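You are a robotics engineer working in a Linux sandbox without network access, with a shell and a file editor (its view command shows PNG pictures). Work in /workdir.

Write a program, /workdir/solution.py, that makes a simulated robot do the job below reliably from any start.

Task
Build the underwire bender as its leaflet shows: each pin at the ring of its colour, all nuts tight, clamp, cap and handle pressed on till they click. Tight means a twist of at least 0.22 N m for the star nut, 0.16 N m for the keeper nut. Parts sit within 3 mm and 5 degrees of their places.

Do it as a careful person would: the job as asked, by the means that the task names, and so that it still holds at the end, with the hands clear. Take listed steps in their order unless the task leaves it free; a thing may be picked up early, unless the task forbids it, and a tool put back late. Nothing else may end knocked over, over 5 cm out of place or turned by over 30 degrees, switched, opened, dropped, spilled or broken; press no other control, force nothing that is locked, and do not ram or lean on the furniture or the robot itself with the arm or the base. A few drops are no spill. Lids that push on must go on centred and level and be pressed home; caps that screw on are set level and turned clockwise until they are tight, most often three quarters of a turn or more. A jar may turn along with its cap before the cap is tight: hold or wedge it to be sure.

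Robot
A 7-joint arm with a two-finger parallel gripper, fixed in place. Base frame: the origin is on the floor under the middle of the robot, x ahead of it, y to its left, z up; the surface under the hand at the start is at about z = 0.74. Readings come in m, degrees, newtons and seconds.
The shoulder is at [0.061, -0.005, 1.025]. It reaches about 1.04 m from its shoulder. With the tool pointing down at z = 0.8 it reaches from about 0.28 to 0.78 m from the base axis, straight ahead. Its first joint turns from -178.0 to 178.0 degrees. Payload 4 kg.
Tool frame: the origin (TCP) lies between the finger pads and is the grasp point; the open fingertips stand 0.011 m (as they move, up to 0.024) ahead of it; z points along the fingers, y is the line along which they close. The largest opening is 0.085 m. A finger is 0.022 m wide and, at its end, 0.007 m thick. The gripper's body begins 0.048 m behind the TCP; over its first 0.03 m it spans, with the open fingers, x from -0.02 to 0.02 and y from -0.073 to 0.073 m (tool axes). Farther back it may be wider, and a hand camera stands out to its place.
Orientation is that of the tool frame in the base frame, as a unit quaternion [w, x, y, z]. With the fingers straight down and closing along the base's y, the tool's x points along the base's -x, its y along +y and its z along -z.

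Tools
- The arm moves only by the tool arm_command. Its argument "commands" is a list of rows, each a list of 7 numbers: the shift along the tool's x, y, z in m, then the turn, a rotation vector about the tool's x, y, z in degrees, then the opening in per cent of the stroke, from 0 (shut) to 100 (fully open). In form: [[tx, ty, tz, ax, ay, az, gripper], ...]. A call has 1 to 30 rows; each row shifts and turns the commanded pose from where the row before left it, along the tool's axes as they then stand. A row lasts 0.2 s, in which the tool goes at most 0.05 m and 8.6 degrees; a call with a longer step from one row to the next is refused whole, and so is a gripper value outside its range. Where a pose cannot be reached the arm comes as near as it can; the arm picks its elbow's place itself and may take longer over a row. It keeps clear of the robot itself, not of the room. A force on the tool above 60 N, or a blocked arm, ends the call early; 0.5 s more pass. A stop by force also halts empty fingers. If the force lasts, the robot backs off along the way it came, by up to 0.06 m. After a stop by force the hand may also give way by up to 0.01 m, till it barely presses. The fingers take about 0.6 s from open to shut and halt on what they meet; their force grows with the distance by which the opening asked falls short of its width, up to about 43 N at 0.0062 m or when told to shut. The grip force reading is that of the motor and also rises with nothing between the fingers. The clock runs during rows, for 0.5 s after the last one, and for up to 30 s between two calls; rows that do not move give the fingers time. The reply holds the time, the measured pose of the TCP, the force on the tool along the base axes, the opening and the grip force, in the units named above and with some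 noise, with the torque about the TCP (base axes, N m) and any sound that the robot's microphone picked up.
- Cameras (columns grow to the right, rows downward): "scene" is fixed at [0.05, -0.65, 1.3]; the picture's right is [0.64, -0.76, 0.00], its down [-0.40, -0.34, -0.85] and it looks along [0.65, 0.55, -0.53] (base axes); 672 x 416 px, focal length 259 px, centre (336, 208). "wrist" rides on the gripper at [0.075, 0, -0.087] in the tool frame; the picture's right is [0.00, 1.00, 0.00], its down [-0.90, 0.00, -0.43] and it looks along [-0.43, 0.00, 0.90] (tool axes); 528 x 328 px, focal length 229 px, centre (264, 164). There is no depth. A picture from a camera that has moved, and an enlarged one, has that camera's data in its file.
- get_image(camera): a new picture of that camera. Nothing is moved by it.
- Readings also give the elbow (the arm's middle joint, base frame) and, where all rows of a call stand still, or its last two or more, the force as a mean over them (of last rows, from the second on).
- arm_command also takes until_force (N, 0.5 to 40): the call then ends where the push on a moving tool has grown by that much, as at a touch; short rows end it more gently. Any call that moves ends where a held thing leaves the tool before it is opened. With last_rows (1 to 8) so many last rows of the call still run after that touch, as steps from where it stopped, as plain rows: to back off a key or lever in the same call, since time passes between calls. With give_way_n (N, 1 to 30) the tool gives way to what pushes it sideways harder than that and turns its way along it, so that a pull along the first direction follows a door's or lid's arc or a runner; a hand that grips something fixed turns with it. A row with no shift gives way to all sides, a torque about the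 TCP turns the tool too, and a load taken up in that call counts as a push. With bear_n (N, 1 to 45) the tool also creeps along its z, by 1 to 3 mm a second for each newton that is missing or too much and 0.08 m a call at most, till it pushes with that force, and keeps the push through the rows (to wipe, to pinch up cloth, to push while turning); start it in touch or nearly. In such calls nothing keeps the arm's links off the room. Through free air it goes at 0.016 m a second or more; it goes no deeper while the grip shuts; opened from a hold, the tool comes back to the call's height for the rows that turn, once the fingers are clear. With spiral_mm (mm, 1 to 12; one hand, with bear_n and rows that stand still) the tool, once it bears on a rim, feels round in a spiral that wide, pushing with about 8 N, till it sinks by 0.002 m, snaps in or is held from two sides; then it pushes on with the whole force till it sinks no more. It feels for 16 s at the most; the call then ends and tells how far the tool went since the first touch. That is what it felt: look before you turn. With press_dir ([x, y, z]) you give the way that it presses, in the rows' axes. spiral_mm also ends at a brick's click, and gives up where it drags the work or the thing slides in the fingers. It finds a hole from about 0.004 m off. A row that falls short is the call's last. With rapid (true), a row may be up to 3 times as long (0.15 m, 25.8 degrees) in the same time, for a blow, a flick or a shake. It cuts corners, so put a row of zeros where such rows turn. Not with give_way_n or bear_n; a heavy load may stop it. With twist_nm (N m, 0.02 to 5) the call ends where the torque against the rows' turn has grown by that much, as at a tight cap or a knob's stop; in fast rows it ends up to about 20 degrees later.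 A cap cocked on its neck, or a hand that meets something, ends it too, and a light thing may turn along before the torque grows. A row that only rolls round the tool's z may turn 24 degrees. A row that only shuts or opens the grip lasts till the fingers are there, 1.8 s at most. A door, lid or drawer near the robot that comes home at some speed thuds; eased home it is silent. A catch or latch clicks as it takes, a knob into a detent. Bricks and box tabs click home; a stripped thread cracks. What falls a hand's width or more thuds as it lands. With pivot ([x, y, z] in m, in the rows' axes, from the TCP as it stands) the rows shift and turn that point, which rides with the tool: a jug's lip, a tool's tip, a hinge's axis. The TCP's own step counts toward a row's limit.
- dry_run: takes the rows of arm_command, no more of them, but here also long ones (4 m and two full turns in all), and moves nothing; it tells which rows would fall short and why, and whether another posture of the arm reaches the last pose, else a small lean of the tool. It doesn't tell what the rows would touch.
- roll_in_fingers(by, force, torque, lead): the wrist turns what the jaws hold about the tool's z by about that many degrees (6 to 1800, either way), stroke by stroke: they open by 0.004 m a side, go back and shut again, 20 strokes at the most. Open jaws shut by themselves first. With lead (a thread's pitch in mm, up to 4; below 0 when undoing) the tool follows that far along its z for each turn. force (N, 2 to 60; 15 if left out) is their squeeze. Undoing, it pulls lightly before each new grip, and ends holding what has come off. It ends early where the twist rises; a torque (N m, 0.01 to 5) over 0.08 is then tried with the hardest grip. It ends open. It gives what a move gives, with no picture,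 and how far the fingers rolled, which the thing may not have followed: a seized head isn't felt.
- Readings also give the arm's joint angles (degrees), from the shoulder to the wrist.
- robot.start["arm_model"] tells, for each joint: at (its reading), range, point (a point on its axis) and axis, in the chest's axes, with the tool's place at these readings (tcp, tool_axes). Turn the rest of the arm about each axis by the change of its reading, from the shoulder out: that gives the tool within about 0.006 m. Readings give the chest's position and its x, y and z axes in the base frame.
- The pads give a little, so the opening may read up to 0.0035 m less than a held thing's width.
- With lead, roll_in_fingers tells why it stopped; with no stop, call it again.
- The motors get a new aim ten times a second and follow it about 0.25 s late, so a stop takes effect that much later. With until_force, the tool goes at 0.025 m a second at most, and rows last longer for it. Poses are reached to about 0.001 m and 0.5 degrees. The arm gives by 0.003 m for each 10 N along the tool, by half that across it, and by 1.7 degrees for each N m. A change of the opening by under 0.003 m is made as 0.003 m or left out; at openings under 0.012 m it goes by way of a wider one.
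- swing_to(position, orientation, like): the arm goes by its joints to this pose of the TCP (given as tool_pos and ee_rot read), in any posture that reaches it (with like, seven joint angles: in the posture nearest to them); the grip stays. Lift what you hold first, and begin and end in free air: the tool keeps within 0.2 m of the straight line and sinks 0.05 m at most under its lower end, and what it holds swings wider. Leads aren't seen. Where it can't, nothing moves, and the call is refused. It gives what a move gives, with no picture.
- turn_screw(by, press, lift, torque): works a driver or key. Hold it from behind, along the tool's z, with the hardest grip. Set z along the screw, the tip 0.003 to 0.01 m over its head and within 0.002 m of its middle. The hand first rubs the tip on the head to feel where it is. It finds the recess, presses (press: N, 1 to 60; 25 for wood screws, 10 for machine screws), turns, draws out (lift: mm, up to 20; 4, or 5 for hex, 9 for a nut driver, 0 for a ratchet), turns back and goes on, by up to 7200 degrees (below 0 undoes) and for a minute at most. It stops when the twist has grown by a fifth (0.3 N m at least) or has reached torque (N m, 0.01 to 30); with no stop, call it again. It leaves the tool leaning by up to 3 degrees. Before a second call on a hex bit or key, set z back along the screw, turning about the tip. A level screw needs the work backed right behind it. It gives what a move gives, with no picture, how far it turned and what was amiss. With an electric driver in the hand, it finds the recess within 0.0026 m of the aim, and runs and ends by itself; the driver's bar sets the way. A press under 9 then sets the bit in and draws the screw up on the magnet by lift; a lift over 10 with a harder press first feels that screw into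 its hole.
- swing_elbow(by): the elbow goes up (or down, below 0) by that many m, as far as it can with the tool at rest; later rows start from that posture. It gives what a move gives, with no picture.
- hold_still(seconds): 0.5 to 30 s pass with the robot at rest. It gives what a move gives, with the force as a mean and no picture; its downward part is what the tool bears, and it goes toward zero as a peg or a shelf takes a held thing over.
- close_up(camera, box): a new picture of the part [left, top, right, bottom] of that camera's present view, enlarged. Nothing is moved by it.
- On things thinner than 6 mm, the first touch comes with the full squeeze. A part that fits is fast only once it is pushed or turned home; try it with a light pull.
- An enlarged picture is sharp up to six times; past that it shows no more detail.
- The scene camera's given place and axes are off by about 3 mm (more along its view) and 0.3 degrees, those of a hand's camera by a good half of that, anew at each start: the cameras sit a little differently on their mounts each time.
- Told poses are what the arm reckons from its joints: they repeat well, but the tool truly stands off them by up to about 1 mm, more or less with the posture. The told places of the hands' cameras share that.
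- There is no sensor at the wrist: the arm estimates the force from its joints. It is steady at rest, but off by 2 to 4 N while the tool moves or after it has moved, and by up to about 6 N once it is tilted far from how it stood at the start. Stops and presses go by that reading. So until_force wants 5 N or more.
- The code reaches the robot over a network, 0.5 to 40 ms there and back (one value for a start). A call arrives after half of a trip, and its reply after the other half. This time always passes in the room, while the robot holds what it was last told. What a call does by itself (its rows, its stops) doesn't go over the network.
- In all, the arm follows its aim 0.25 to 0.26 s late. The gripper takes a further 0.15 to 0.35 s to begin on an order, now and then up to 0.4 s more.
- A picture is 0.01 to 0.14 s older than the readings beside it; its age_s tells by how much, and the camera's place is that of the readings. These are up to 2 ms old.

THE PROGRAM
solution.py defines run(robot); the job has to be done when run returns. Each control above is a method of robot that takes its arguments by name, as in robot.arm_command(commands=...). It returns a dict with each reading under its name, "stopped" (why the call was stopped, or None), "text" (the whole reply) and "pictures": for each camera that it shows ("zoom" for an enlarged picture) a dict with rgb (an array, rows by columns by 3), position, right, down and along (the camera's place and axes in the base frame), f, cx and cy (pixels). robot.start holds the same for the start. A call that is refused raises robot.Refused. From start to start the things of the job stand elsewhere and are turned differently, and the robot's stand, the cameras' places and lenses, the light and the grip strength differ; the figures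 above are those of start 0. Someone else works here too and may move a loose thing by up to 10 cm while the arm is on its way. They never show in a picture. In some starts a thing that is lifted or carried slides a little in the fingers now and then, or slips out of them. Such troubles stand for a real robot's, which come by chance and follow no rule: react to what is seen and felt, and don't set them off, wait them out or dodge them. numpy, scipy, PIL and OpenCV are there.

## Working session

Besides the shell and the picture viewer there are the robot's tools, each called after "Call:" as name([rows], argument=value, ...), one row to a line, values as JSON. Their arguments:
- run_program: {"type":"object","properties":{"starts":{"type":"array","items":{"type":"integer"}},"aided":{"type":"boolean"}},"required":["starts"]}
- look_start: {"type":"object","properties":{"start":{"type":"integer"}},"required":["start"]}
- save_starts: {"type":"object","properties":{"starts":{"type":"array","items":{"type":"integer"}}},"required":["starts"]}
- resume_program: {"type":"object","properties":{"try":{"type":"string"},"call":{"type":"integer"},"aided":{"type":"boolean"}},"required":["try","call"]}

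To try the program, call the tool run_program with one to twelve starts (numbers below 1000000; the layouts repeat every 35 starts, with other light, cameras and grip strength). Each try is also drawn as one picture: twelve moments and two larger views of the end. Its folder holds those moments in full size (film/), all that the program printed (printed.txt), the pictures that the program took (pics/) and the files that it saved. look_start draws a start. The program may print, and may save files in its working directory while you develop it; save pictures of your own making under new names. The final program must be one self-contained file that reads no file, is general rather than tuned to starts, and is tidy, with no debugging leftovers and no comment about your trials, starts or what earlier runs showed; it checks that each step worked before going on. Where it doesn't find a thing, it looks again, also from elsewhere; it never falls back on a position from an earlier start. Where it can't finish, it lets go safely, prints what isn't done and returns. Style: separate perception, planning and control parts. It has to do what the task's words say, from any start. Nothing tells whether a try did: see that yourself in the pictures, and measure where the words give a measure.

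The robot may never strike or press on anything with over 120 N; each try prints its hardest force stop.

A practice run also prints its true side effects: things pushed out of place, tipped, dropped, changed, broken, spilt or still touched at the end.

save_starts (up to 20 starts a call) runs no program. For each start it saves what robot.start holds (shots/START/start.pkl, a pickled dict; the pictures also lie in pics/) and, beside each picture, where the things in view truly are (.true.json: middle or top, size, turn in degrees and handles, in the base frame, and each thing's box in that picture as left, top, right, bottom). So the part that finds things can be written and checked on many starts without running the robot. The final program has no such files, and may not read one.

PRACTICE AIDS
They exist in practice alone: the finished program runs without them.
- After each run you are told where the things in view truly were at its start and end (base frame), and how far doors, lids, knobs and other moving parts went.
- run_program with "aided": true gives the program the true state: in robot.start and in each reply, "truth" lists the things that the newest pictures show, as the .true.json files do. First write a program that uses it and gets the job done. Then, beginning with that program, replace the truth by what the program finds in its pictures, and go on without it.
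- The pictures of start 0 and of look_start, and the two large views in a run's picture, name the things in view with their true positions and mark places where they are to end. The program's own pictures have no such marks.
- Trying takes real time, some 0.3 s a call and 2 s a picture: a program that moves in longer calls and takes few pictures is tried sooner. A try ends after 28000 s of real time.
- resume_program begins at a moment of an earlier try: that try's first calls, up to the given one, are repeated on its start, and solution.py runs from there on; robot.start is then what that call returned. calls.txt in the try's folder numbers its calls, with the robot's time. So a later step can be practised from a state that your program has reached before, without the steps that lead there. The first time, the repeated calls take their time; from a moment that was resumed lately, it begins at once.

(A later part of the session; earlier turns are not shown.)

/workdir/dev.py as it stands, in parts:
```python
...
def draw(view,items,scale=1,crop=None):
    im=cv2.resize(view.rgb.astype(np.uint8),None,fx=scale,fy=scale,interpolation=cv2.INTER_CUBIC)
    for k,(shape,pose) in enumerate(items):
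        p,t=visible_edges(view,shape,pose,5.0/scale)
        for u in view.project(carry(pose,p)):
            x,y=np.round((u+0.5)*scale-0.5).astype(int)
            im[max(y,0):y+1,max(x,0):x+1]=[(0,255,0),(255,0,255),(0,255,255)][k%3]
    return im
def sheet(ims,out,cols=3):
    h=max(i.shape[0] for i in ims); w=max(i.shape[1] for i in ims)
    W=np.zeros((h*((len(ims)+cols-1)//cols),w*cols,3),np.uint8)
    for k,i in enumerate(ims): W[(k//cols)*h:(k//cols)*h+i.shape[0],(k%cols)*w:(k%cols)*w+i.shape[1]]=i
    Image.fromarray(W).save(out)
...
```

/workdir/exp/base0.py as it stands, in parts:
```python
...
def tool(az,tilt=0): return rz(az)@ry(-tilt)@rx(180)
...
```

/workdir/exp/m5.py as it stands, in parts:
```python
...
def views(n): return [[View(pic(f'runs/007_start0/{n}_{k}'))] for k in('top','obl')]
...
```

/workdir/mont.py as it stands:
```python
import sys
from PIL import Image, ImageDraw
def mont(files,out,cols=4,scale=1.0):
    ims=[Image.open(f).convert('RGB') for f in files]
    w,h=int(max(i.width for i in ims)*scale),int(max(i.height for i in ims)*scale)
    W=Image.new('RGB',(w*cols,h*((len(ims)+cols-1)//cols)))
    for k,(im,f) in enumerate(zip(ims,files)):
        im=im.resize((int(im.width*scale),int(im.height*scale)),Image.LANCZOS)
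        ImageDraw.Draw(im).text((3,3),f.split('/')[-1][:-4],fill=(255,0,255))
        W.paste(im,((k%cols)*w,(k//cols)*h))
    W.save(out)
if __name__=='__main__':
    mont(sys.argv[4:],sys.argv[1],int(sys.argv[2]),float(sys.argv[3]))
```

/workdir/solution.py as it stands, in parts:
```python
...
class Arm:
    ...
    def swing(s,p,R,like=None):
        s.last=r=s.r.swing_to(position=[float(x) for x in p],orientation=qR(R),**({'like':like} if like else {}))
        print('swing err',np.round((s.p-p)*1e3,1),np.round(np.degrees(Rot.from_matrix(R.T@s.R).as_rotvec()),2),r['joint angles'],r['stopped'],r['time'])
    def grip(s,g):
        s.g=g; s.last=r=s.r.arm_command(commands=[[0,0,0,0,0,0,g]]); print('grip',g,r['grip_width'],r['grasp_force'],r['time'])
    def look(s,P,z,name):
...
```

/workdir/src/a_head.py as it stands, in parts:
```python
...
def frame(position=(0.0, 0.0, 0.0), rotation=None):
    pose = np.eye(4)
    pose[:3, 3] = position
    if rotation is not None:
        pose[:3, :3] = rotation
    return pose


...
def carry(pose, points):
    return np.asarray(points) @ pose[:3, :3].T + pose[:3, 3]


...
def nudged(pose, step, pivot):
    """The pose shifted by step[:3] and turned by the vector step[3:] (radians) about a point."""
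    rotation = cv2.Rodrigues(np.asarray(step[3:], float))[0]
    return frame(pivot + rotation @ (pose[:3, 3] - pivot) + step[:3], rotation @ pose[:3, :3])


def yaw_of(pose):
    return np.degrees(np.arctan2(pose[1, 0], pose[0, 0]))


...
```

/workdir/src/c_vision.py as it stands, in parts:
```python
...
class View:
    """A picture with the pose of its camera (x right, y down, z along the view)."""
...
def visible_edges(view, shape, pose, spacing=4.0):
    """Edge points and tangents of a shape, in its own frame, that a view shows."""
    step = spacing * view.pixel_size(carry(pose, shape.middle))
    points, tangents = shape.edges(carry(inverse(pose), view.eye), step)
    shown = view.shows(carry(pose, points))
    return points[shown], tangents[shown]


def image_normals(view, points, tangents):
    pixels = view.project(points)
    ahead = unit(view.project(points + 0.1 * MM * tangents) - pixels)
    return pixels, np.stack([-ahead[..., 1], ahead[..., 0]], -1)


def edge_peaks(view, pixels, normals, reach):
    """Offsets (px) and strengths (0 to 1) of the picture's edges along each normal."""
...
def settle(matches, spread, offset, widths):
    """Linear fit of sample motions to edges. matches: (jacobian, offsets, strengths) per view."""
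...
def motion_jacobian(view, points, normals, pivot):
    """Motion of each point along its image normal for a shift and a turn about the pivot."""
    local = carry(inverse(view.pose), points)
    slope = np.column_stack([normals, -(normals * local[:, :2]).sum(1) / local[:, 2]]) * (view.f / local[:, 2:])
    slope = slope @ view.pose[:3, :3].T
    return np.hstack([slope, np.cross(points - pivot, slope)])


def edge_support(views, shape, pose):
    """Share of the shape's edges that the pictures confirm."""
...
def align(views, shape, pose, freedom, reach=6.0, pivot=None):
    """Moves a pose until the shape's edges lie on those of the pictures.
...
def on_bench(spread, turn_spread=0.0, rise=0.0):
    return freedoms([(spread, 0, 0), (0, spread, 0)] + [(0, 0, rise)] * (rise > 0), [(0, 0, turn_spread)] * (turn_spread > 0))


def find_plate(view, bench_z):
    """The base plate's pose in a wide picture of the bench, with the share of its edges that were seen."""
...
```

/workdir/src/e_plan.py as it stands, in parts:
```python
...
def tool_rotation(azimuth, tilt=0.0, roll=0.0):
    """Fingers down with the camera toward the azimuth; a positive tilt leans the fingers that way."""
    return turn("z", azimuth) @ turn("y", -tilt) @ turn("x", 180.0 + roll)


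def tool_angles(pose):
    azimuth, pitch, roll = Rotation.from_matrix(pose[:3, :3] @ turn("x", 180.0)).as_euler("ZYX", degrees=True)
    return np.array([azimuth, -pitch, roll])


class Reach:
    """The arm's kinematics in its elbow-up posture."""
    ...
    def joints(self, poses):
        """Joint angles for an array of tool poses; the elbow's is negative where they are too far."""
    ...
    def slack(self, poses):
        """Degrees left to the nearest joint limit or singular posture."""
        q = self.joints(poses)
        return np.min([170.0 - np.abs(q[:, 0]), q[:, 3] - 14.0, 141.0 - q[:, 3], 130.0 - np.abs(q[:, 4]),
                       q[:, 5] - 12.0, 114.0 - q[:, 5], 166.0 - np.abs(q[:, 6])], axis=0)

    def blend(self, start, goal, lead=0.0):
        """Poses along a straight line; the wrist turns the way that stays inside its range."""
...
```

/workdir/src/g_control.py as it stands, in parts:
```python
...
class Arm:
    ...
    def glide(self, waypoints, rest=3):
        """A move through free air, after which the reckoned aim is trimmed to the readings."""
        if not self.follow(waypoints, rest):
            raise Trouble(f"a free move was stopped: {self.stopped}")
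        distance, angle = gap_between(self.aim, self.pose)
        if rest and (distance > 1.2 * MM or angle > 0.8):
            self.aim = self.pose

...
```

View /workdir/start0/pics/000_wrist.png

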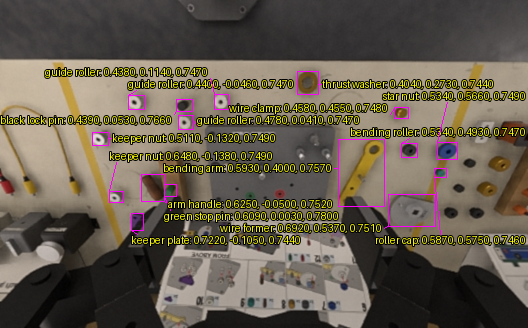

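View /workdir/start0/pics/000_scene.png

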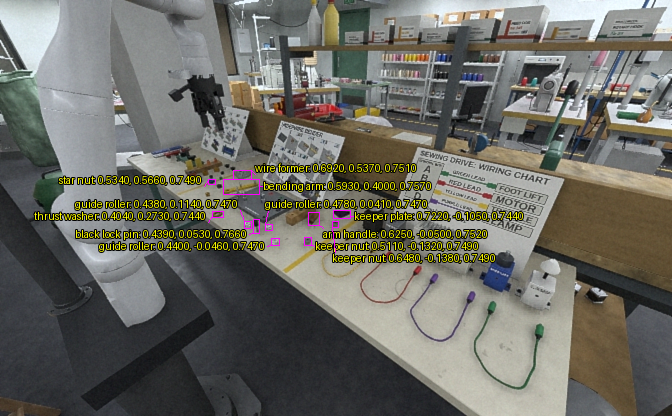

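```bash
cd /workdir && ls runs/007_start0 runs/006_start0 runs/005_start0 v | head -150; cat shots/0/pics/000_wrist.true.json | python3 -c "
import json,sys
d=json.load(sys.stdin); print(d.keys())
for t in d['things']: print(t)
"
```

```text
runs/005_start0:
calls.txt
film
film.png
leaf.png
pics
printed.txt
solution.py

runs/006_start0:
calls.txt
film
film.png
leaf.png
pics
printed.txt
side.png
solution.py
top.png

runs/007_start0:
arm_handle_obl.json
arm_handle_obl.png
arm_handle_top.json
arm_handle_top.png
bending_arm_obl.json
bending_arm_obl.png
bending_arm_top.json
bending_arm_top.png
bending_roller_obl.json
bending_roller_obl.png
bending_roller_top.json
bending_roller_top.png
black_lock_pin_obl.json
black_lock_pin_obl.png
black_lock_pin_top.json
black_lock_pin_top.png
calls.txt
film
film.png
green_stop_pin_obl.json
green_stop_pin_obl.png
green_stop_pin_top.json
green_stop_pin_top.png
guide_roller_obl.json
guide_roller_obl.png
guide_roller_top.json
guide_roller_top.png
keeper_nut_obl.json
keeper_nut_obl.png
keeper_nut_top.json
keeper_nut_top.png
keeper_plate_obl.json
keeper_plate_obl.png
keeper_plate_top.json
keeper_plate_top.png
pics
plate0.json
plate0.png
plate1.json
plate1.png
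plate2.json
plate2.png
plate3.json
plate3.png
plate4.json
plate4.png
plate5.json
plate5.png
plate6.json
plate6.png
plate7.json
plate7.png
plate8.json
plate8.png
plate9.json
plate9.png
printed.txt
roller_cap_obl.json
roller_cap_obl.png
roller_cap_top.json
roller_cap_top.png
solution.py
star_nut_obl.json
star_nut_obl.png
star_nut_top.json
star_nut_top.png
thrust_washer_obl.json
thrust_washer_obl.png
thrust_washer_top.json
thrust_washer_top.png
wire_clamp_obl.json
wire_clamp_obl.png
wire_clamp_top.json
wire_clamp_top.png
wire_former_obl.json
wire_former_obl.png
wire_former_top.json
wire_former_top.png

v:
a.png
b.png
s.png
w.png
w0.png
w1.png
dict_keys(['time_s', 'things'])
{'name': 'thrust washer', 'centre': [0.404, 0.273, 0.744], 'size': [0.038, 0.036, 0.008], 'yaw': 179.0, 'tilt': 0, 'foot_top_z': [0.74, 0.748], 'box': [297, 71, 318, 94]}
{'name': 'bending arm', 'centre': [0.593, 0.4, 0.757], 'size': [0.164, 0.036, 0.034], 'yaw': -18.0, 'tilt': 0, 'foot_top_z': [0.74, 0.774], 'box': [338, 139, 384, 206]}
{'name': 'black lock pin', 'centre': [0.439, 0.053, 0.766], 'size': [0.016, 0.016, 0.053], 'yaw': -93.0, 'tilt': 0, 'foot_top_z': [0.74, 0.793], 'box': [176, 99, 192, 111]}
{'name': 'green stop pin', 'centre': [0.609, 0.003, 0.78], 'size': [0.016, 0.016, 0.035], 'yaw': -90.0, 'tilt': 0, 'foot_top_z': [0.763, 0.798], 'box': [164, 184, 176, 196]}
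{'name': 'wire former', 'centre': [0.692, 0.537, 0.751], 'size': [0.076, 0.1, 0.022], 'yaw': -14.0, 'tilt': 0, 'foot_top_z': [0.74, 0.762], 'box': [388, 194, 435, 226]}
{'name': 'bending roller', 'centre': [0.534, 0.493, 0.747], 'size': [0.024, 0.023, 0.014], 'yaw': -14.0, 'tilt': 0, 'foot_top_z': [0.74, 0.754], 'box': [401, 143, 417, 157]}
{'name': 'guide roller', 'centre': [0.44, -0.046, 0.747], 'size': [0.024, 0.023, 0.014], 'yaw': -10.0, 'tilt': 0, 'foot_top_z': [0.74, 0.754], 'box': [128, 95, 144, 109]}
{'name': 'guide roller', 'centre': [0.478, 0.041, 0.747], 'size': [0.024, 0.023, 0.014], 'yaw': -73.0, 'tilt': 0, 'foot_top_z': [0.74, 0.754], 'box': [178, 115, 193, 129]}
{'name': 'guide roller', 'centre': [0.438, 0.114, 0.747], 'size': [0.024, 0.023, 0.014], 'yaw': -163.0, 'tilt': 0, 'foot_top_z': [0.74, 0.754], 'box': [214, 94, 228, 109]}
{'name': 'keeper plate', 'centre': [0.722, -0.105, 0.744], 'size': [0.07, 0.046, 0.008], 'yaw': -58.0, 'tilt': 0, 'foot_top_z': [0.74, 0.748], 'box': [131, 213, 143, 230]}
{'name': 'star nut', 'centre': [0.534, 0.566, 0.749], 'size': [0.034, 0.032, 0.018], 'yaw': 176.0, 'tilt': 0, 'foot_top_z': [0.74, 0.758], 'box': [437, 142, 457, 159]}
{'name': 'wire clamp', 'centre': [0.458, 0.455, 0.748], 'size': [0.018, 0.018, 0.016], 'yaw': 13.0, 'tilt': 0, 'foot_top_z': [0.74, 0.756], 'box': [394, 107, 408, 118]}
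{'name': 'roller cap', 'centre': [0.587, 0.575, 0.746], 'size': [0.016, 0.016, 0.013], 'yaw': 52.0, 'tilt': 0, 'foot_top_z': [0.74, 0.753], 'box': [434, 168, 446, 177]}
{'name': 'arm handle', 'centre': [0.625, -0.05, 0.752], 'size': [0.026, 0.026, 0.062], 'yaw': 128.0, 'tilt': 88, 'foot_top_z': [0.736, 0.768], 'box': [141, 174, 164, 201]}
{'name': 'keeper nut', 'centre': [0.511, -0.132, 0.749], 'size': [0.024, 0.023, 0.018], 'yaw': 98.0, 'tilt': 0, 'foot_top_z': [0.74, 0.758], 'box': [92, 132, 108, 145]}
{'name': 'keeper nut', 'centre': [0.648, -0.138, 0.749], 'size': [0.024, 0.023, 0.018], 'yaw': -113.0, 'tilt': 0, 'foot_top_z': [0.74, 0.758], 'box': [109, 191, 123, 202]}
```

```bash
cd /workdir && python3 mont.py v/a.png 4 0.6 runs/007_start0/*_obl.png runs/007_start0/plate1.png runs/007_start0/plate3.png runs/007_start0/plate5.png
```

```text
(no output)
```

View /workdir/v/a.png

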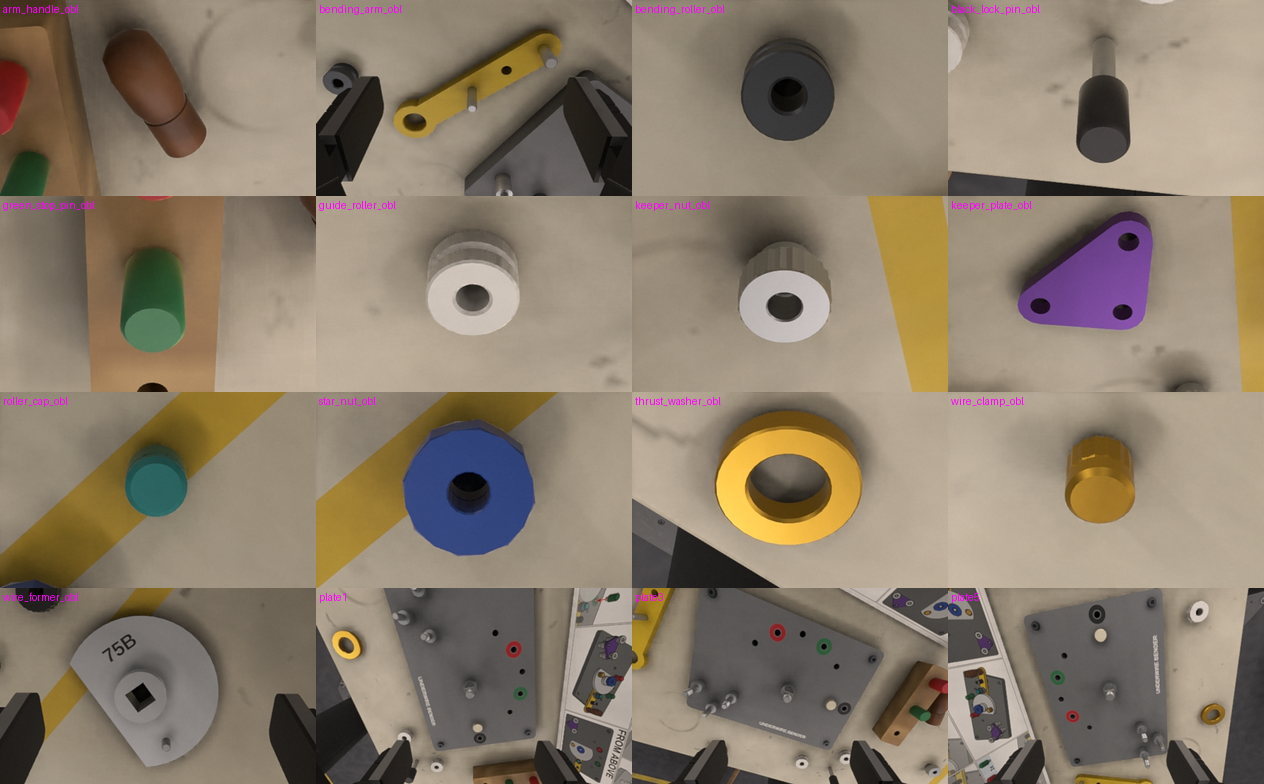

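View /workdir/runs/006_start0/leaf.png

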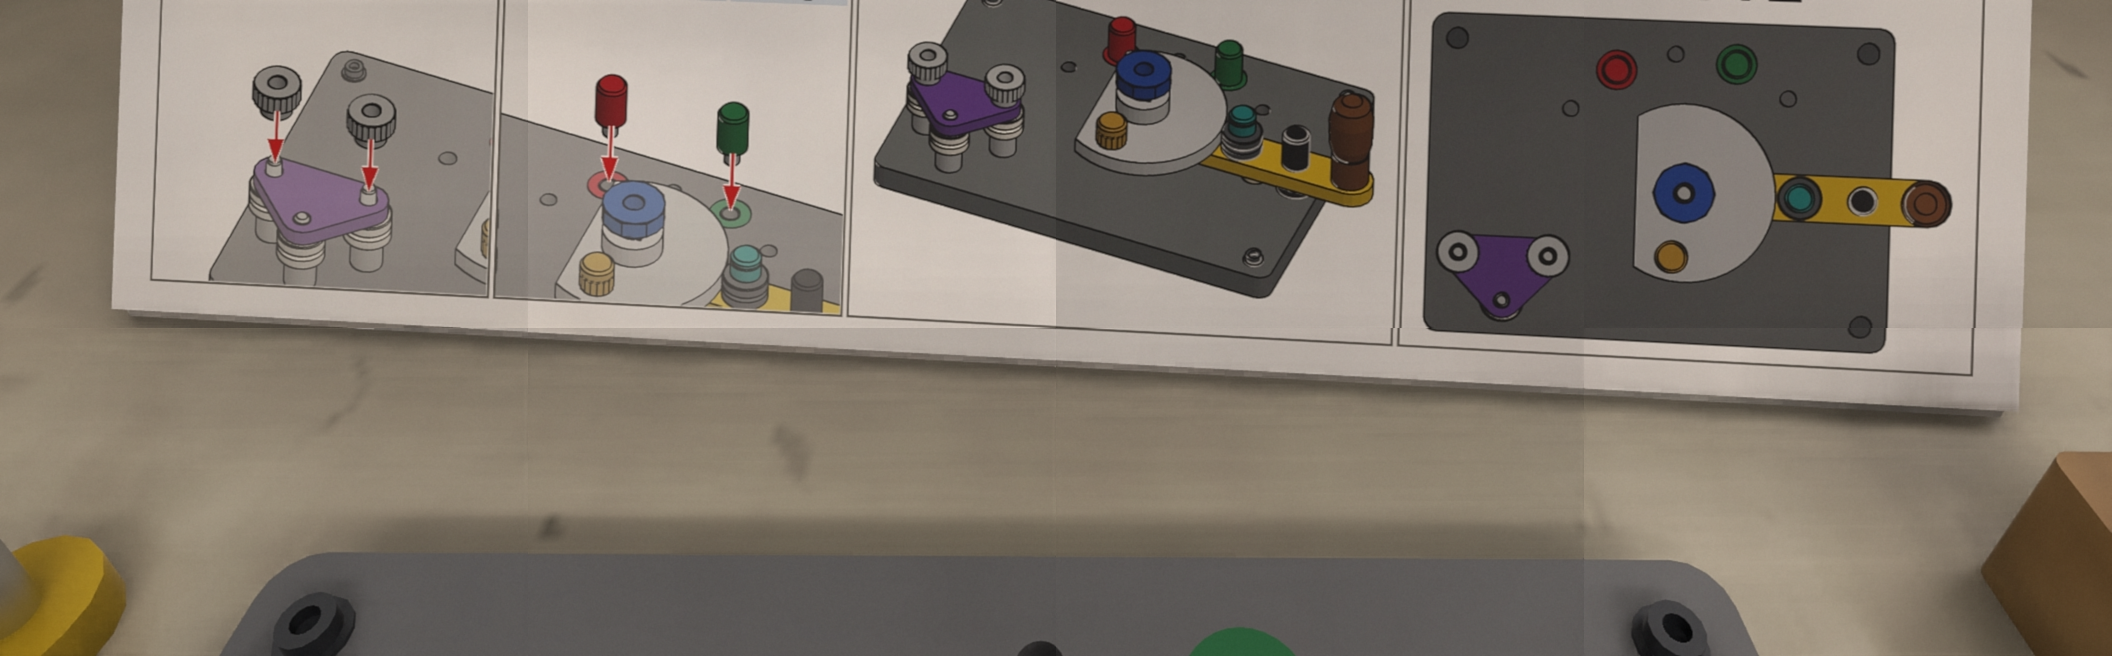

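```bash
cd /workdir && df -h . | tail -1; ls runs/008_start0/pics | head -20; head -20 runs/008_start0/calls.txt; cat runs/008_start0/pics/$(ls runs/008_start0/pics | grep json | sed -n 5p); python3 - <<'E'
import pickle,numpy as np
for i in range(0,35,3):
    s=pickle.load(open(f'/workdir/shots/{i}/start.pkl','rb'))
    print(i,np.round(s['tool_pos'],3),np.round(s['ee_rot'],2),s['pictures']['wrist']['f'],s['chest position'],s['pictures']['wrist']['rgb'].shape)
E
```

```text
/dev/vda        252G  1.5G   80G   2% /
000_scene.json
000_scene.png
000_wrist.json
000_wrist.png
004_wrist.json
004_wrist.png
006_wrist.json
006_wrist.png
008_wrist.json
008_wrist.png
010_wrist.json
010_wrist.png
013_wrist.json
013_wrist.png
015_wrist.json
015_wrist.png
017_wrist.json
017_wrist.png
019_wrist.json
019_wrist.png
1 7.9 s swing_to
2 9.0 s arm_command
3 9.0 s get_image
4 10.0 s hold_still
5 10.0 s get_image
6 11.1 s hold_still
7 11.1 s get_image
8 12.1 s hold_still
9 12.1 s get_image
10 13.0 s arm_command
11 13.1 s get_image
12 14.0 s arm_command
13 14.0 s get_image
14 14.7 s arm_command
15 14.7 s get_image
16 15.5 s arm_command
17 15.5 s get_image
18 16.2 s arm_command
19 16.2 s get_image
20 18.9 s arm_command
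{"position": [0.6447, 0.2152, 0.9672], "right": [0.3382, -0.941, -0.004], "down": [-0.849, -0.3069, 0.4303], "along": [-0.4062, -0.1422, -0.9027], "f": 228.6, "cx": 264.0, "cy": 164.0, "age_s": 0.023}0 [0.435 0.194 1.096] [0. 0. 1. 0.] 228.6 [0.0001, 0.0001, 1.0247] (328, 528, 3)
3 [ 0.476 -0.263  1.019] [-0.  0.  1.  0.] 228.6 [0.0, -0.0, 1.0247] (328, 528, 3)
6 [ 0.46  -0.015  1.041] [ 0. -0.  1.  0.] 228.6 [-0.0001, 0.0, 1.0248] (328, 528, 3)
9 [0.492 0.017 1.042] [0. 0. 1. 0.] 228.6 [-0.0, 0.0001, 1.0248] (328, 528, 3)
12 [0.478 0.012 1.088] [0. 0. 1. 0.] 228.6 [0.0, 0.0001, 1.0249] (328, 528, 3)
15 [0.452 0.086 1.035] [0. 0. 1. 0.] 228.6 [0.0002, 0.0001, 1.0248] (328, 528, 3)
18 [ 0.529 -0.126  1.004] [0. 0. 1. 0.] 228.6 [0.0, -0.0001, 1.0247] (328, 528, 3)
21 [0.404 0.154 1.082] [ 0.  0.  1. -0.] 228.6 [0.0001, -0.0001, 1.0248] (328, 528, 3)
24 [0.412 0.106 1.092] [0. 0. 1. 0.] 228.6 [0.0001, -0.0001, 1.0248] (328, 528, 3)
27 [0.455 0.066 1.071] [0. 0. 1. 0.] 228.6 [0.0, -0.0, 1.0247] (328, 528, 3)
30 [0.45  0.1   1.079] [ 0. -0.  1.  0.] 228.6 [-0.0001, 0.0001, 1.0248] (328, 528, 3)
33 [0.307 0.35  1.104] [0. 0. 1. 0.] 228.6 [-0.0, -0.0001, 1.0248] (328, 528, 3)
```

```bash
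cd /workdir && python3 mont.py v/a.png 2 1.3 runs/008_start0/fing{100,50,25,0}.png; cat runs/008_start0/fing50.json
```

```text
{"position": [0.5153, 0.2002, 0.9076], "right": [0.0035, -1.0, -0.0031], "down": [-0.9013, -0.0045, 0.433], "along": [-0.433, 0.0012, -0.9013], "f": 754.2, "cx": 264.3, "cy": -2.6, "age_s": 0.025, "tool_pos": [0.4405, 0.2002, 0.8209], "ee_rot": [-0.002, 1.0, 0.002, -0.002], "grip_width": 0.042, "joint angles": [35.1, 33.7, 11.0, 107.8, -10.0, 39.4, -17.9]}
```

View /workdir/v/a.png

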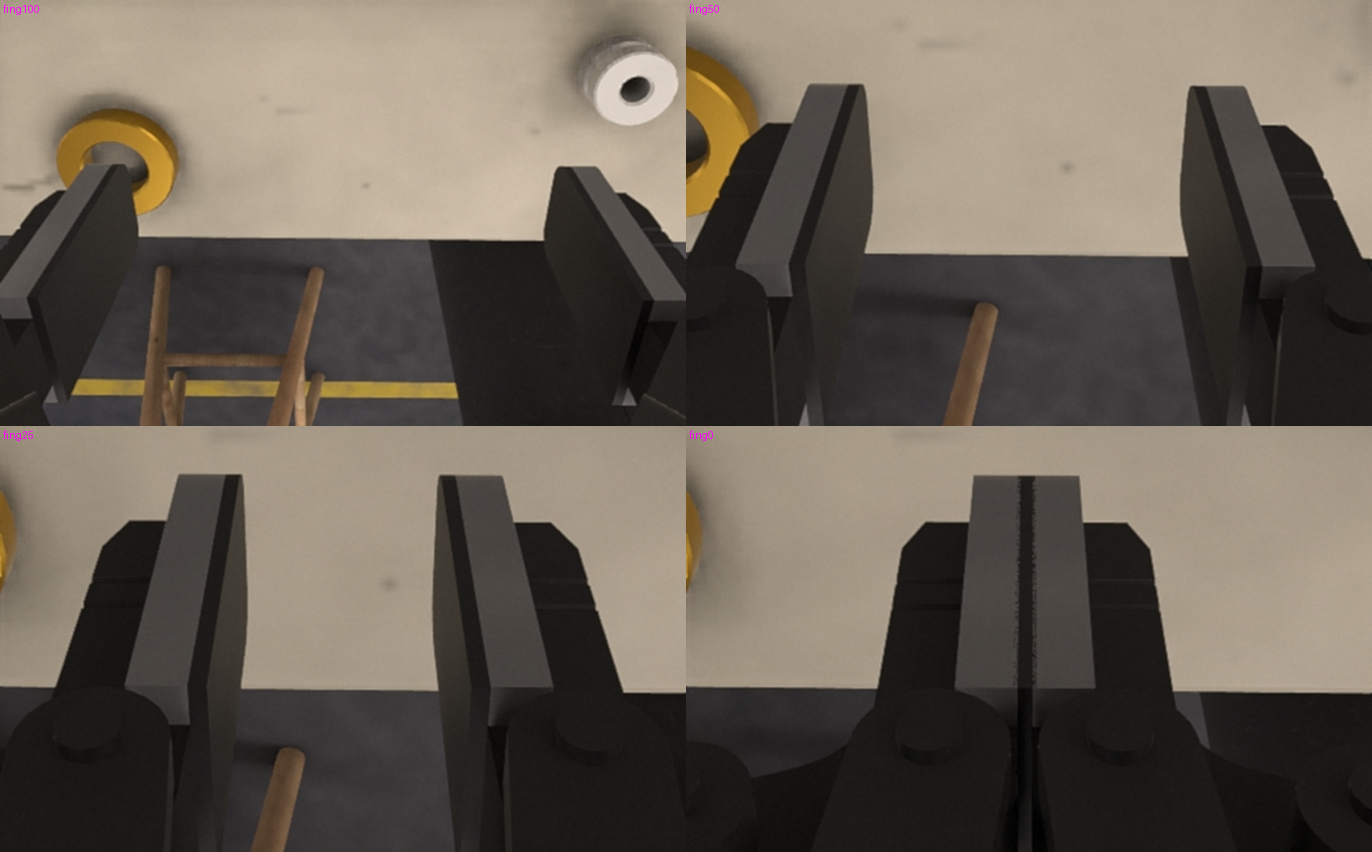

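```bash
cd /workdir && cat > build.py <<'E'
import glob,sys
text=''.join(open(f).read() for f in sorted(glob.glob('/workdir/src/[a-z]_*.py')))
for extra in sys.argv[1:]: text+='\n\n'+open(extra).read()
open('/workdir/solution.py','w').write(text)
compile(text,'solution.py','exec'); print(len(text.splitlines()),'lines')
E
cat > exp/log.py <<'E'
import pickle as _pickle, time as _time
np.set_printoptions(precision=2, suppress=True, linewidth=200)
_count=[0]; TAG=['']
_look=Arm.look
def _logged(self,*a,**k):
    view=_look(self,*a,**k)
    _count[0]+=1
    pic=dict(self._picture); pic['rgb']=cv2.imencode('.png',np.asarray(pic['rgb'])[...,::-1])[1].tobytes()
    _pickle.dump(dict(picture=pic,tool=self.pose,opening=self.width,mount=self.mount,truth=self._truth,time=self.reply['time']),open('v%03d_%s.pkl'%(_count[0],TAG[0].replace(' ','_')),'wb'))
    view.number=_count[0]
    return view
Arm.look=_logged
_call=Arm.call
def _called(self,control,**k):
    r=_call(self,control,**k)
    if r.get('pictures'): self._picture=list(r['pictures'].values())[0]; self._truth=r.get('truth')
    return r
Arm.call=_called
E
cat > exp/survey1.py <<'E'
def viewpoint(reach, plate, x, y, height):
    spot=carry(plate,(x,y,-PLATE_THICKNESS))
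    for az in (yaw_of(plate)+90,):
        for back in np.arange(0,0.3,0.02):
            bearing=reach.bearing(spot)
            eye=spot+height*UP-back*np.array([np.cos(np.radians(bearing)),np.sin(np.radians(bearing)),0])
            R=tool_rotation(az,25.5+np.degrees(np.arctan2(back,height))*0.7)
            pose=frame(eye-R@MOUNT[:3,3],R)
            if reach.slack([pose])[0]>2: return pose
    return None
def run(robot):
    arm=Arm(robot); reach=Reach(robot.start)
    v=View(robot.start['pictures']['wrist'],arm.pose,MOUNT,arm.width)
    s,plate=find_plate(v,0.74); print('plate',s,plate[:3,3],yaw_of(plate))
    p=arm.pose[:3,3].copy(); p[2]=max(p[2],1.05)
    home=frame(p,tool_rotation(reach.bearing(p),25))
    arm.swing(home,reach.joints([home])[0])
    if s<0.65:
        TAG[0]='high'; arm.glide([home]); v=arm.look(); s,plate=find_plate(v,0.74); print('plate',s,plate[:3,3],yaw_of(plate))
    TAG[0]='survey'; views=[]
    for x,y in [(0.12,-0.09),(0.36,-0.09),(0.36,0.10),(0.12,0.10),(-0.12,0.10),(-0.36,0.10),(-0.36,-0.09),(-0.12,-0.09)]:
        pose=viewpoint(reach,plate,x,y,0.30)
        if pose is None: print('no view',x,y); continue
        arm.glide(reach.blend(arm.aim,pose)); views.append(arm.look()); print(x,y,tool_angles(pose),np.array(arm.joints),arm.reply['time'])
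    plate=align(views,PLATE,plate,on_bench(3*MM,1,3*MM)); print('plate',edge_support(views,PLATE,plate),plate[:3,3]*1e3,yaw_of(plate))
    TAG[0]='hand'
    c=carry(plate,(-0.02,-0.03,0))
    b=reach.bearing(c)
    for az,h in [(-90,0.12),(0,0.12),(90,0.12),(150,0.12),(0,0.17)]:
        pose=frame(c+h*UP,tool_rotation(b+az,0))
        if reach.slack([pose])[0]<0: print('skip',az); continue
        arm.glide(reach.blend(arm.aim,pose)); arm.look()
    TAG[0]='fing'
    for o in (0.04,0.02):
        arm.grip(o); arm.look(carry(arm.pose,(0.011,0,0.006)),0.06)
    _pickle.dump(dict(plate=plate,truth=robot.start.get('truth')),open('plate.pkl','wb'))
E
python3 build.py exp/log.py exp/survey1.py
```

```text
772 lines
```

Call:
run_program(starts=[0,7,12], aided=true)

```text
start 0: the program ran to its end; ended at 49 s after 31 calls; force stops 0; side effects: none; picture: runs/010_start0/film.png
truly, at the start (base frame, m): thrust washer middle [0.404, 0.273, 0.744], turned 179.0 degrees; bending arm middle [0.593, 0.4, 0.757], turned -18.0 degrees; black lock pin middle [0.439, 0.053, 0.766], turned -93.0 degrees; green stop pin middle [0.609, 0.003, 0.78], turned -90.0 degrees; wire former middle [0.692, 0.537, 0.751], turned -14.0 degrees; bending roller middle [0.534, 0.493, 0.747], turned -14.0 degrees; guide roller middle [0.44, -0.046, 0.747], turned -10.0 degrees; guide roller middle [0.478, 0.041, 0.747], turned -73.0 degrees; guide roller middle [0.438, 0.114, 0.747], turned -163.0 degrees; keeper plate middle [0.722, -0.105, 0.744], turned -58.0 degrees; star nut middle [0.534, 0.566, 0.749], turned 176.0 degrees; wire clamp middle [0.458, 0.455, 0.748], turned 13.0 degrees; roller cap middle [0.587, 0.575, 0.746], turned 52.0 degrees; arm handle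 middle [0.625, -0.05, 0.752], turned 128.0 degrees; keeper nut middle [0.511, -0.132, 0.749], turned 98.0 degrees; keeper nut middle [0.648, -0.138, 0.749], turned -113.0 degrees
truly, at the end (base frame, m): thrust washer middle [0.404, 0.273, 0.744], turned 179.0 degrees; bending arm middle [0.593, 0.4, 0.757], turned -18.0 degrees; black lock pin middle [0.439, 0.053, 0.766], turned -93.0 degrees; green stop pin middle [0.609, 0.003, 0.78], turned -90.0 degrees; red stop pin middle [0.653, 0.003, 0.78], turned -90.0 degrees; wire former middle [0.692, 0.537, 0.751], turned -14.0 degrees; bending roller middle [0.534, 0.493, 0.747], turned -14.0 degrees; guide roller middle [0.44, -0.046, 0.747], turned -10.0 degrees; guide roller middle [0.478, 0.041, 0.747], turned -73.0 degrees; guide roller middle [0.438, 0.114, 0.747], turned -163.0 degrees; keeper plate middle [0.722, -0.105, 0.744], turned -58.0 degrees; star nut middle [0.534, 0.566, 0.749], turned 176.0 degrees; wire clamp middle [0.458, 0.455, 0.748], turned 13.0 degrees; arm handle middle [0.625, -0.05, 0.752], turned 128.0 degrees; keeper nut middle [0.511, -0.132, 0.749], turned 98.0 degrees; keeper nut middle [0.648, -0.138, 0.749], turned -113.0 degrees
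plate 0.7993654926011982 [0.57 0.19 0.76] -90.29519852655393
0.12 -0.09 [-0.3 25.5 -0. ] [ 12.8   7.8  -3.1 130.3  22.5  18.6 -35.6] 11.7
0.36 -0.09 [-0.3 25.5 -0. ] [-63.9  15.9 -36.8 123.3  -8.1  21.7  37. ] 14.4
0.36 0.1 [-0.3 25.5 -0. ] [-34.2  33.  -20.8  92.8   5.9  31.7  14.6] 16.6
0.12 0.1 [-0.3 25.5 -0. ] [  5.5  28.5  -5.   98.3  13.4  28.6 -20.2] 18.9
-0.12 0.1 [-0.3 25.5 -0. ] [ 36.8  38.9   3.7  78.3  17.4  42.7 -45.5] 21.3
-0.36 0.1 [-0.3  28.17 -0.  ] [ 52.6  63.    5.   29.6  18.3  70.5 -55.1] 23.7
-0.36 -0.09 [-0.3 25.5 -0. ] [ 68.1  47.5   7.1  61.4  20.3  60.9 -72.2] 25.8
-0.12 -0.09 [-0.3 25.5 -0. ] [ 58.6  23.1  11.2 108.   26.5  34.7 -69. ] 28.2
plate 0.633349700325126 [570.36 192.73 754.08] -89.81929223334919

start 7: the program ran to its end; ended at 49 s after 31 calls; force stops 0; side effects: none; picture: runs/010_start7/film.png
truly, at the start (base frame, m): thrust washer middle [0.411, 0.349, 0.744], turned -33.0 degrees; bending arm middle [0.602, 0.386, 0.757], turned 0.0 degrees; black lock pin middle [0.514, 0.074, 0.758], turned -159.0 degrees; green stop pin middle [0.609, 0.003, 0.78], turned -90.0 degrees; red stop pin middle [0.653, 0.003, 0.78], turned -90.0 degrees; wire former middle [0.617, 0.499, 0.751], turned 129.0 degrees; bending roller middle [0.397, 0.537, 0.747], turned 15.0 degrees; guide roller middle [0.465, 0.291, 0.747], turned 84.0 degrees; guide roller middle [0.41, 0.204, 0.747], turned -54.0 degrees; guide roller middle [0.477, 0.015, 0.747], turned 106.0 degrees; keeper plate middle [0.429, 0.111, 0.744], turned 95.0 degrees; star nut middle [0.453, 0.433, 0.749], turned -59.0 degrees; wire clamp middle [0.517, 0.473, 0.748], turned 20.0 degrees; roller cap middle [0.519, 0.555, 0.746], turned 44.0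 degrees; arm handle middle [0.692, -0.087, 0.752], turned -2.0 degrees; keeper nut middle [0.516, -0.182, 0.749], turned -114.0 degrees
truly, at the end (base frame, m): thrust washer middle [0.411, 0.349, 0.744], turned -33.0 degrees; bending arm middle [0.602, 0.386, 0.757], turned 0.0 degrees; black lock pin middle [0.514, 0.074, 0.758], turned -159.0 degrees; green stop pin middle [0.609, 0.003, 0.78], turned -90.0 degrees; red stop pin middle [0.653, 0.003, 0.78], turned -90.0 degrees; wire former middle [0.617, 0.499, 0.751], turned 129.0 degrees; bending roller middle [0.397, 0.537, 0.747], turned 15.0 degrees; guide roller middle [0.465, 0.291, 0.747], turned 84.0 degrees; guide roller middle [0.41, 0.204, 0.747], turned -54.0 degrees; guide roller middle [0.477, 0.015, 0.747], turned 106.0 degrees; keeper plate middle [0.429, 0.111, 0.744], turned 95.0 degrees; star nut middle [0.453, 0.433, 0.749], turned -59.0 degrees; wire clamp middle [0.517, 0.473, 0.748], turned 20.0 degrees; roller cap middle [0.519, 0.555, 0.746], turned 44.0 degrees; arm handle middle [0.692, -0.087, 0.752], turned -2.0 degrees; keeper nut middle [0.516, -0.182, 0.749], turned -114.0 degrees
plate 0.7975768898590399 [0.57 0.19 0.75] -89.75734245527629
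0.12 -0.09 [ 0.24 25.5  -0.  ] [ 14.8   7.5   0.2 130.5  18.2  18.1 -30.4] 11.5
0.36 -0.09 [ 0.24 25.5  -0.  ] [-61.   15.9 -32.8 122.9 -12.4  22.4  41.7] 14.3
0.36 0.1 [ 0.24 25.5  -0.  ] [-31.2  32.5 -16.   92.5   0.5  31.7  19.5] 16.4
0.12 0.1 [ 0.24 25.5  -0.  ] [  9.1  28.5  -0.1  98.2   8.9  28.3 -15.7] 18.8
-0.12 0.1 [ 0.24 25.5  -0.  ] [ 39.7  38.7   8.6  79.   12.9  41.8 -42. ] 21.1
-0.36 0.1 [ 0.24 28.17 -0.  ] [ 54.6  61.6  11.4  32.8  12.2  68.2 -53.6] 23.5
-0.36 -0.09 [ 0.24 25.5  -0.  ] [ 70.3  47.   11.6  62.6  16.1  59.8 -69.5] 25.6
-0.12 -0.09 [ 0.24 25.5  -0.  ] [ 62.2  23.1  15.8 108.   22.7  34.7 -65.5] 28.0
plate 0.7816989363872998 [569.12 189.11 753.73] -90.04857808547177

start 12: the program ran to its end; ended at 51 s after 31 calls; force stops 0; side effects: none; picture: runs/010_start12/film.png
truly, at the start (base frame, m): thrust washer middle [0.782, -0.27, 0.744], turned 175.0 degrees; bending arm middle [0.354, -0.269, 0.757], turned -152.0 degrees; black lock pin middle [0.168, -0.502, 0.766], turned -63.0 degrees; green stop pin middle [0.292, -0.57, 0.78], turned -135.0 degrees; red stop pin middle [0.323, -0.601, 0.78], turned -135.0 degrees; wire former middle [0.581, -0.295, 0.751], turned 177.0 degrees; bending roller middle [0.503, -0.077, 0.747], turned -84.0 degrees; guide roller middle [0.213, -0.696, 0.747], turned -177.0 degrees; guide roller middle [0.24, -0.484, 0.747], turned 153.0 degrees; guide roller middle [0.183, -0.45, 0.747], turned -81.0 degrees; keeper plate middle [0.306, -0.746, 0.744], turned 110.0 degrees; star nut middle [0.69, -0.169, 0.749], turned -143.0 degrees; wire clamp middle [0.464, -0.107, 0.748], turned -45.0 degrees; roller cap middle [0.631, -0.205, 0.746], turned 146.0 degrees; arm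 handle middle [0.38, -0.596, 0.771], turned -119.0 degrees; keeper nut middle [0.196, -0.574, 0.749], turned 161.0 degrees
truly, at the end (base frame, m): thrust washer middle [0.782, -0.27, 0.744], turned 175.0 degrees; bending arm middle [0.354, -0.269, 0.757], turned -152.0 degrees; black lock pin middle [0.168, -0.502, 0.766], turned -63.0 degrees; green stop pin middle [0.292, -0.57, 0.78], turned -135.0 degrees; red stop pin middle [0.323, -0.601, 0.78], turned -135.0 degrees; wire former middle [0.581, -0.295, 0.751], turned 177.0 degrees; bending roller middle [0.503, -0.077, 0.747], turned -84.0 degrees; guide roller middle [0.213, -0.696, 0.747], turned -177.0 degrees; guide roller middle [0.24, -0.484, 0.747], turned 153.0 degrees; guide roller middle [0.183, -0.45, 0.747], turned -81.0 degrees; keeper plate middle [0.306, -0.746, 0.744], turned 110.0 degrees; wire clamp middle [0.464, -0.107, 0.748], turned -45.0 degrees; roller cap middle [0.631, -0.205, 0.746], turned 146.0 degrees; arm handle middle [0.38, -0.596, 0.771], turned -119.0 degrees; keeper nut middle [0.196, -0.574, 0.749], turned 161.0 degrees; keeper nut middle [0.229, -0.649, 0.749], turned 147.0 degrees
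plate 0.8732840045340827 [ 0.4  -0.41  0.75] -134.8071831124924
0.12 -0.09 [-44.81  25.5   -0.  ] [-43.5  16.2  41.3 123.4 -51.5  33.5  78. ] 13.5
0.36 -0.09 [-44.81  25.5   -0.  ] [-75.8  36.9  41.1  91.7 -56.1  59.9  93.7] 15.8
0.36 0.1 [-44.81  25.5   -0.  ] [-69.8  52.3  39.3  59.7 -55.1  65.5  67.1] 17.9
0.12 0.1 [-44.81  25.5   -0.  ] [-38.1  38.1  43.6  91.3 -53.2  45.9  58.9] 20.3
-0.12 0.1 [-44.81  25.5   -0.  ] [ -3.9  37.8  51.4  96.2 -46.1  38.9  29.1] 22.6
-0.36 0.1 [-44.81  25.5   -0.  ] [ 17.6  50.8  58.5  76.6 -41.   50.3  -4.2] 25.2
-0.36 -0.09 [-44.81  25.5   -0.  ] [ 48.3  39.3  70.2 107.1 -36.6  39.2 -10.3] 27.3
-0.12 -0.09 [-44.81  25.5   -0.  ] [ 23.3  15.7  65.4 129.5 -33.5  21.   22.2] 29.8
plate 0.8100408248903926 [ 395.09 -409.36  751.2 ] -135.00152694359437
```

```bash
cd /workdir && cat >> dev.py <<'E'

def load(path,mount=None):
    d=pickle.load(open(path,'rb')); p=d['picture']
    p['rgb']=cv2.imdecode(np.frombuffer(p['rgb'],np.uint8),1)[...,::-1].copy()
    v=View(p,d['tool'],d['mount'] if mount is None else mount,d['opening']); v.truth=d['truth']; v.told=d['tool']; v.picture=p; v.path=path
    return v
def loads(run,tag='',mount=None): return [load(f,mount) for f in sorted(glob.glob(f'/workdir/runs/{run}/v*_{tag}*.pkl'))]
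np.set_printoptions(precision=2,suppress=True,linewidth=200)
E
cat > exp/he.py <<'E'
from dev import *
def handeye(views,plate,mount=MOUNT,rot=True,shape=None):
    shape=shape or PLATE
    spread=np.array([3e-3]*3+[1e-9,1e-9,0.02]+[3e-3]*3+[0.004 if rot else 1e-9]*3); moved=np.zeros(12)
    for w in (5,3,2,1.5,1.2,1.2):
        M=[]
        for v in views:
            v.pose=v.tool@mount
            p,t=visible_edges(v,shape,plate,3.0)
            if len(p)<20: continue
            W=carry(plate,p); px,nr=image_normals(v,W,t@plate[:3,:3].T)
            J=motion_jacobian(v,W,nr,plate[:3,3]); K=-motion_jacobian(v,W,nr,v.eye); R=v.tool[:3,:3]
            M.append((np.hstack([J,K[:,:3]@R,K[:,3:]@R]),*edge_peaks(v,px,nr,2.5*w+1)))
        st=settle(M,spread,moved,np.geomspace(w,max(w/1.5,0.8),6)); moved+=st
        plate=nudged(plate,st[:6],plate[:3,3]); mount=nudged(mount,st[6:],mount[:3,3])
    for v in views: v.pose=v.tool@mount
    return plate,mount,moved
if __name__=='__main__':
  for run in sys.argv[1:]:
    P=pickle.load(open(f'runs/{run}/plate.pkl','rb'))['plate']
    V=loads(run,'survey')+loads(run,'hand')
    for rot in (False,True):
        plate,mount,m=handeye(V,P,rot=rot)
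        print(run,plate[:3,3]*1e3,round(yaw_of(plate),2),'mount',m[6:9]*1e3,np.degrees(m[9:]),round(edge_support(V,PLATE,plate),3))
    for v in V:
        if len(visible_edges(v,PLATE,plate)[0])>100:
            q=align([v],PLATE,plate,on_bench(2e-3,0.5,2e-3),2.0); print('   ',(q-plate)[:3,3]*1e3,round(yaw_of(q)-yaw_of(plate),2),round(edge_support([v],PLATE,q),2), (v.picture['position']-carry(v.tool,MOUNT[:3,3]))*1e3)
    pickle.dump((plate,mount),open(f'runs/{run}/he.pkl','wb'))
    sheet([draw(v,[(PLATE,plate)]) for v in V]+[v.rgb.astype(np.uint8) for v in loads(run,'fing')],f'v/{run}.png',4)
E
PYTHONPATH=. python3 exp/he.py 010_start0 010_start7 010_start12
```

```text
Traceback (most recent call last):
  File "/workdir/exp/he.py", line 1, in <module>
    from dev import *
  File "/workdir/dev.py", line 5, in <module>
    exec(compile(_load(),'src','exec'),globals())
    ~~~~^^^^^^^^^^^^^^^^^^^^^^^^^^^^^^^^^^^^^^^^^
  File "src", line 10, in <module>
ModuleNotFoundError: No module named 'cv2'
```

View /workdir/v/010_start7.png

```text
The path /workdir/v/010_start7.png does not exist. Please provide a valid path.
```

```bash
cd /workdir && echo "PP=$PYTHONPATH"; PYTHONPATH=$PYTHONPATH:/workdir python3 exp/he.py 010_start0 010_start7 010_start12
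```

```text
010_start0 [569.77 192.11 754.97] -90.24 mount [-0.3   0.39 -0.53] [ 0.  0. -0.] 0.694
010_start0 [569.88 192.19 755.52] -89.87 mount [-0.65  0.06 -1.25] [ 0.09  0.08 -0.44] 0.771
    [ 0.13 -0.47  0.99] 0.05 0.73 [-0.92  0.23  0.01]
    [ 0.22 -0.94 -0.26] 0.03 0.87 [-1.02  0.04  0.21]
    [-0.01 -0.73  0.05] -0.09 0.93 [-0.71  0.03 -0.19]
    [-0.02 -0.6   0.42] -0.04 0.83 [-0.81 -0.11 -0.07]
    [-0.28 -0.2   0.04] 0.03 0.83 [-0.69  0.19  0.15]
    [-0.17  0.92  0.27] 0.0 0.8 [-0.69  0.21  0.27]
    [-0.07  0.49 -0.04] 0.08 0.78 [-0.75 -0.12  0.15]
    [ 0.2  -0.08  0.58] -0.04 0.76 [-0.72  0.08  0.03]
    [-0.02 -0.01  0.31] 0.02 0.82 [-0.87  0.1   0.12]
    [-0.2   0.03  0.62] -0.13 0.75 [-0.92  0.08  0.07]
    [-0.24  0.13  0.28] 0.06 0.75 [-0.81 -0.24  0.08]
    [-0.17  0.09  0.26] 0.02 0.81 [-0.46 -0.14  0.01]
010_start7 [568.84 190.49 754.81] -90.01 mount [ 0.18 -1.11 -0.98] [0. 0. 0.] 0.766
010_start7 [568.83 190.61 755.15] -90.06 mount [-0.02 -0.18 -1.4 ] [0.15 0.07 0.14] 0.784
    [ 0.05 -0.01 -0.31] 0.03 0.75 [-0.94 -0.68 -0.  ]
    [-0.22 -0.63  0.62] -0.0 0.83 [-0.95 -0.63  0.1 ]
    [ 0.23 -0.23  0.43] -0.07 0.84 [-0.72 -0.5   0.41]
    [-0.01 -0.07  0.12] 0.03 0.84 [-0.93 -0.86  0.31]
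    [ 0.11  0.08 -0.07] 0.08 0.83 [-1.06 -0.45  0.36]
    [ 0.29 -0.03  0.11] 0.13 0.86 [-0.55 -0.33  0.2 ]
    [0.03 0.05 0.  ] 0.05 0.76 [-0.85 -0.64  0.1 ]
    [-0.02 -0.12 -0.06] -0.01 0.75 [-0.61 -0.63 -0.11]
    [-0.01  0.   -0.04] -0.05 0.81 [-0.74 -0.51  0.24]
    [0.01 0.02 0.24] -0.04 0.75 [-0.77 -0.37  0.23]
    [ 0.04 -0.04  0.03] 0.06 0.74 [-1.01 -0.2  -0.12]
    [-0.17  0.13  0.05] -0.03 0.81 [-0.68 -0.58 -0.07]
010_start12 [ 396.23 -408.33  756.01] -134.94 mount [ 2.15 -1.53 -4.28] [-0.  0.  0.] 0.785
010_start12 [ 396.22 -408.34  756.11] -134.96 mount [ 2.01 -1.47 -4.43] [-0.01  0.04  0.05] 0.786
    [-0.32 -0.23  0.31] -0.1 0.78 [-0.08 -0.43 -0.09]
    [-0.07 -0.19 -0.02] 0.01 0.87 [-0.16 -0.34  0.4 ]
    [-0.02  0.25  0.17] -0.07 0.91 [-0.42 -0.32  0.08]
    [-0.2   0.18  0.19] -0.07 0.86 [-0.44 -0.51  0.36]
    [-0.03  0.11  0.  ] -0.02 0.82 [-0.4  -0.37 -0.12]
    [ 0.12  0.05 -0.01] 0.06 0.87 [-0.28 -0.48 -0.01]
    [0.45 0.   0.1 ] 0.06 0.79 [-0.65 -0.13  0.08]
    [-0.33 -0.07 -0.04] -0.07 0.78 [-0.32 -0.62  0.23]
    [ 0.02  0.1  -0.15] 0.04 0.79 [-0.09 -0.52 -0.03]
    [0.07 0.11 0.6 ] 0.08 0.76 [-0.16 -0.35  0.04]
    [ 0.14 -0.11  0.07] 0.05 0.74 [-0.26 -0.69  0.16]
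    [ 0.02  0.07 -0.24] -0.04 0.77 [-0.11 -0.4  -0.02]
```

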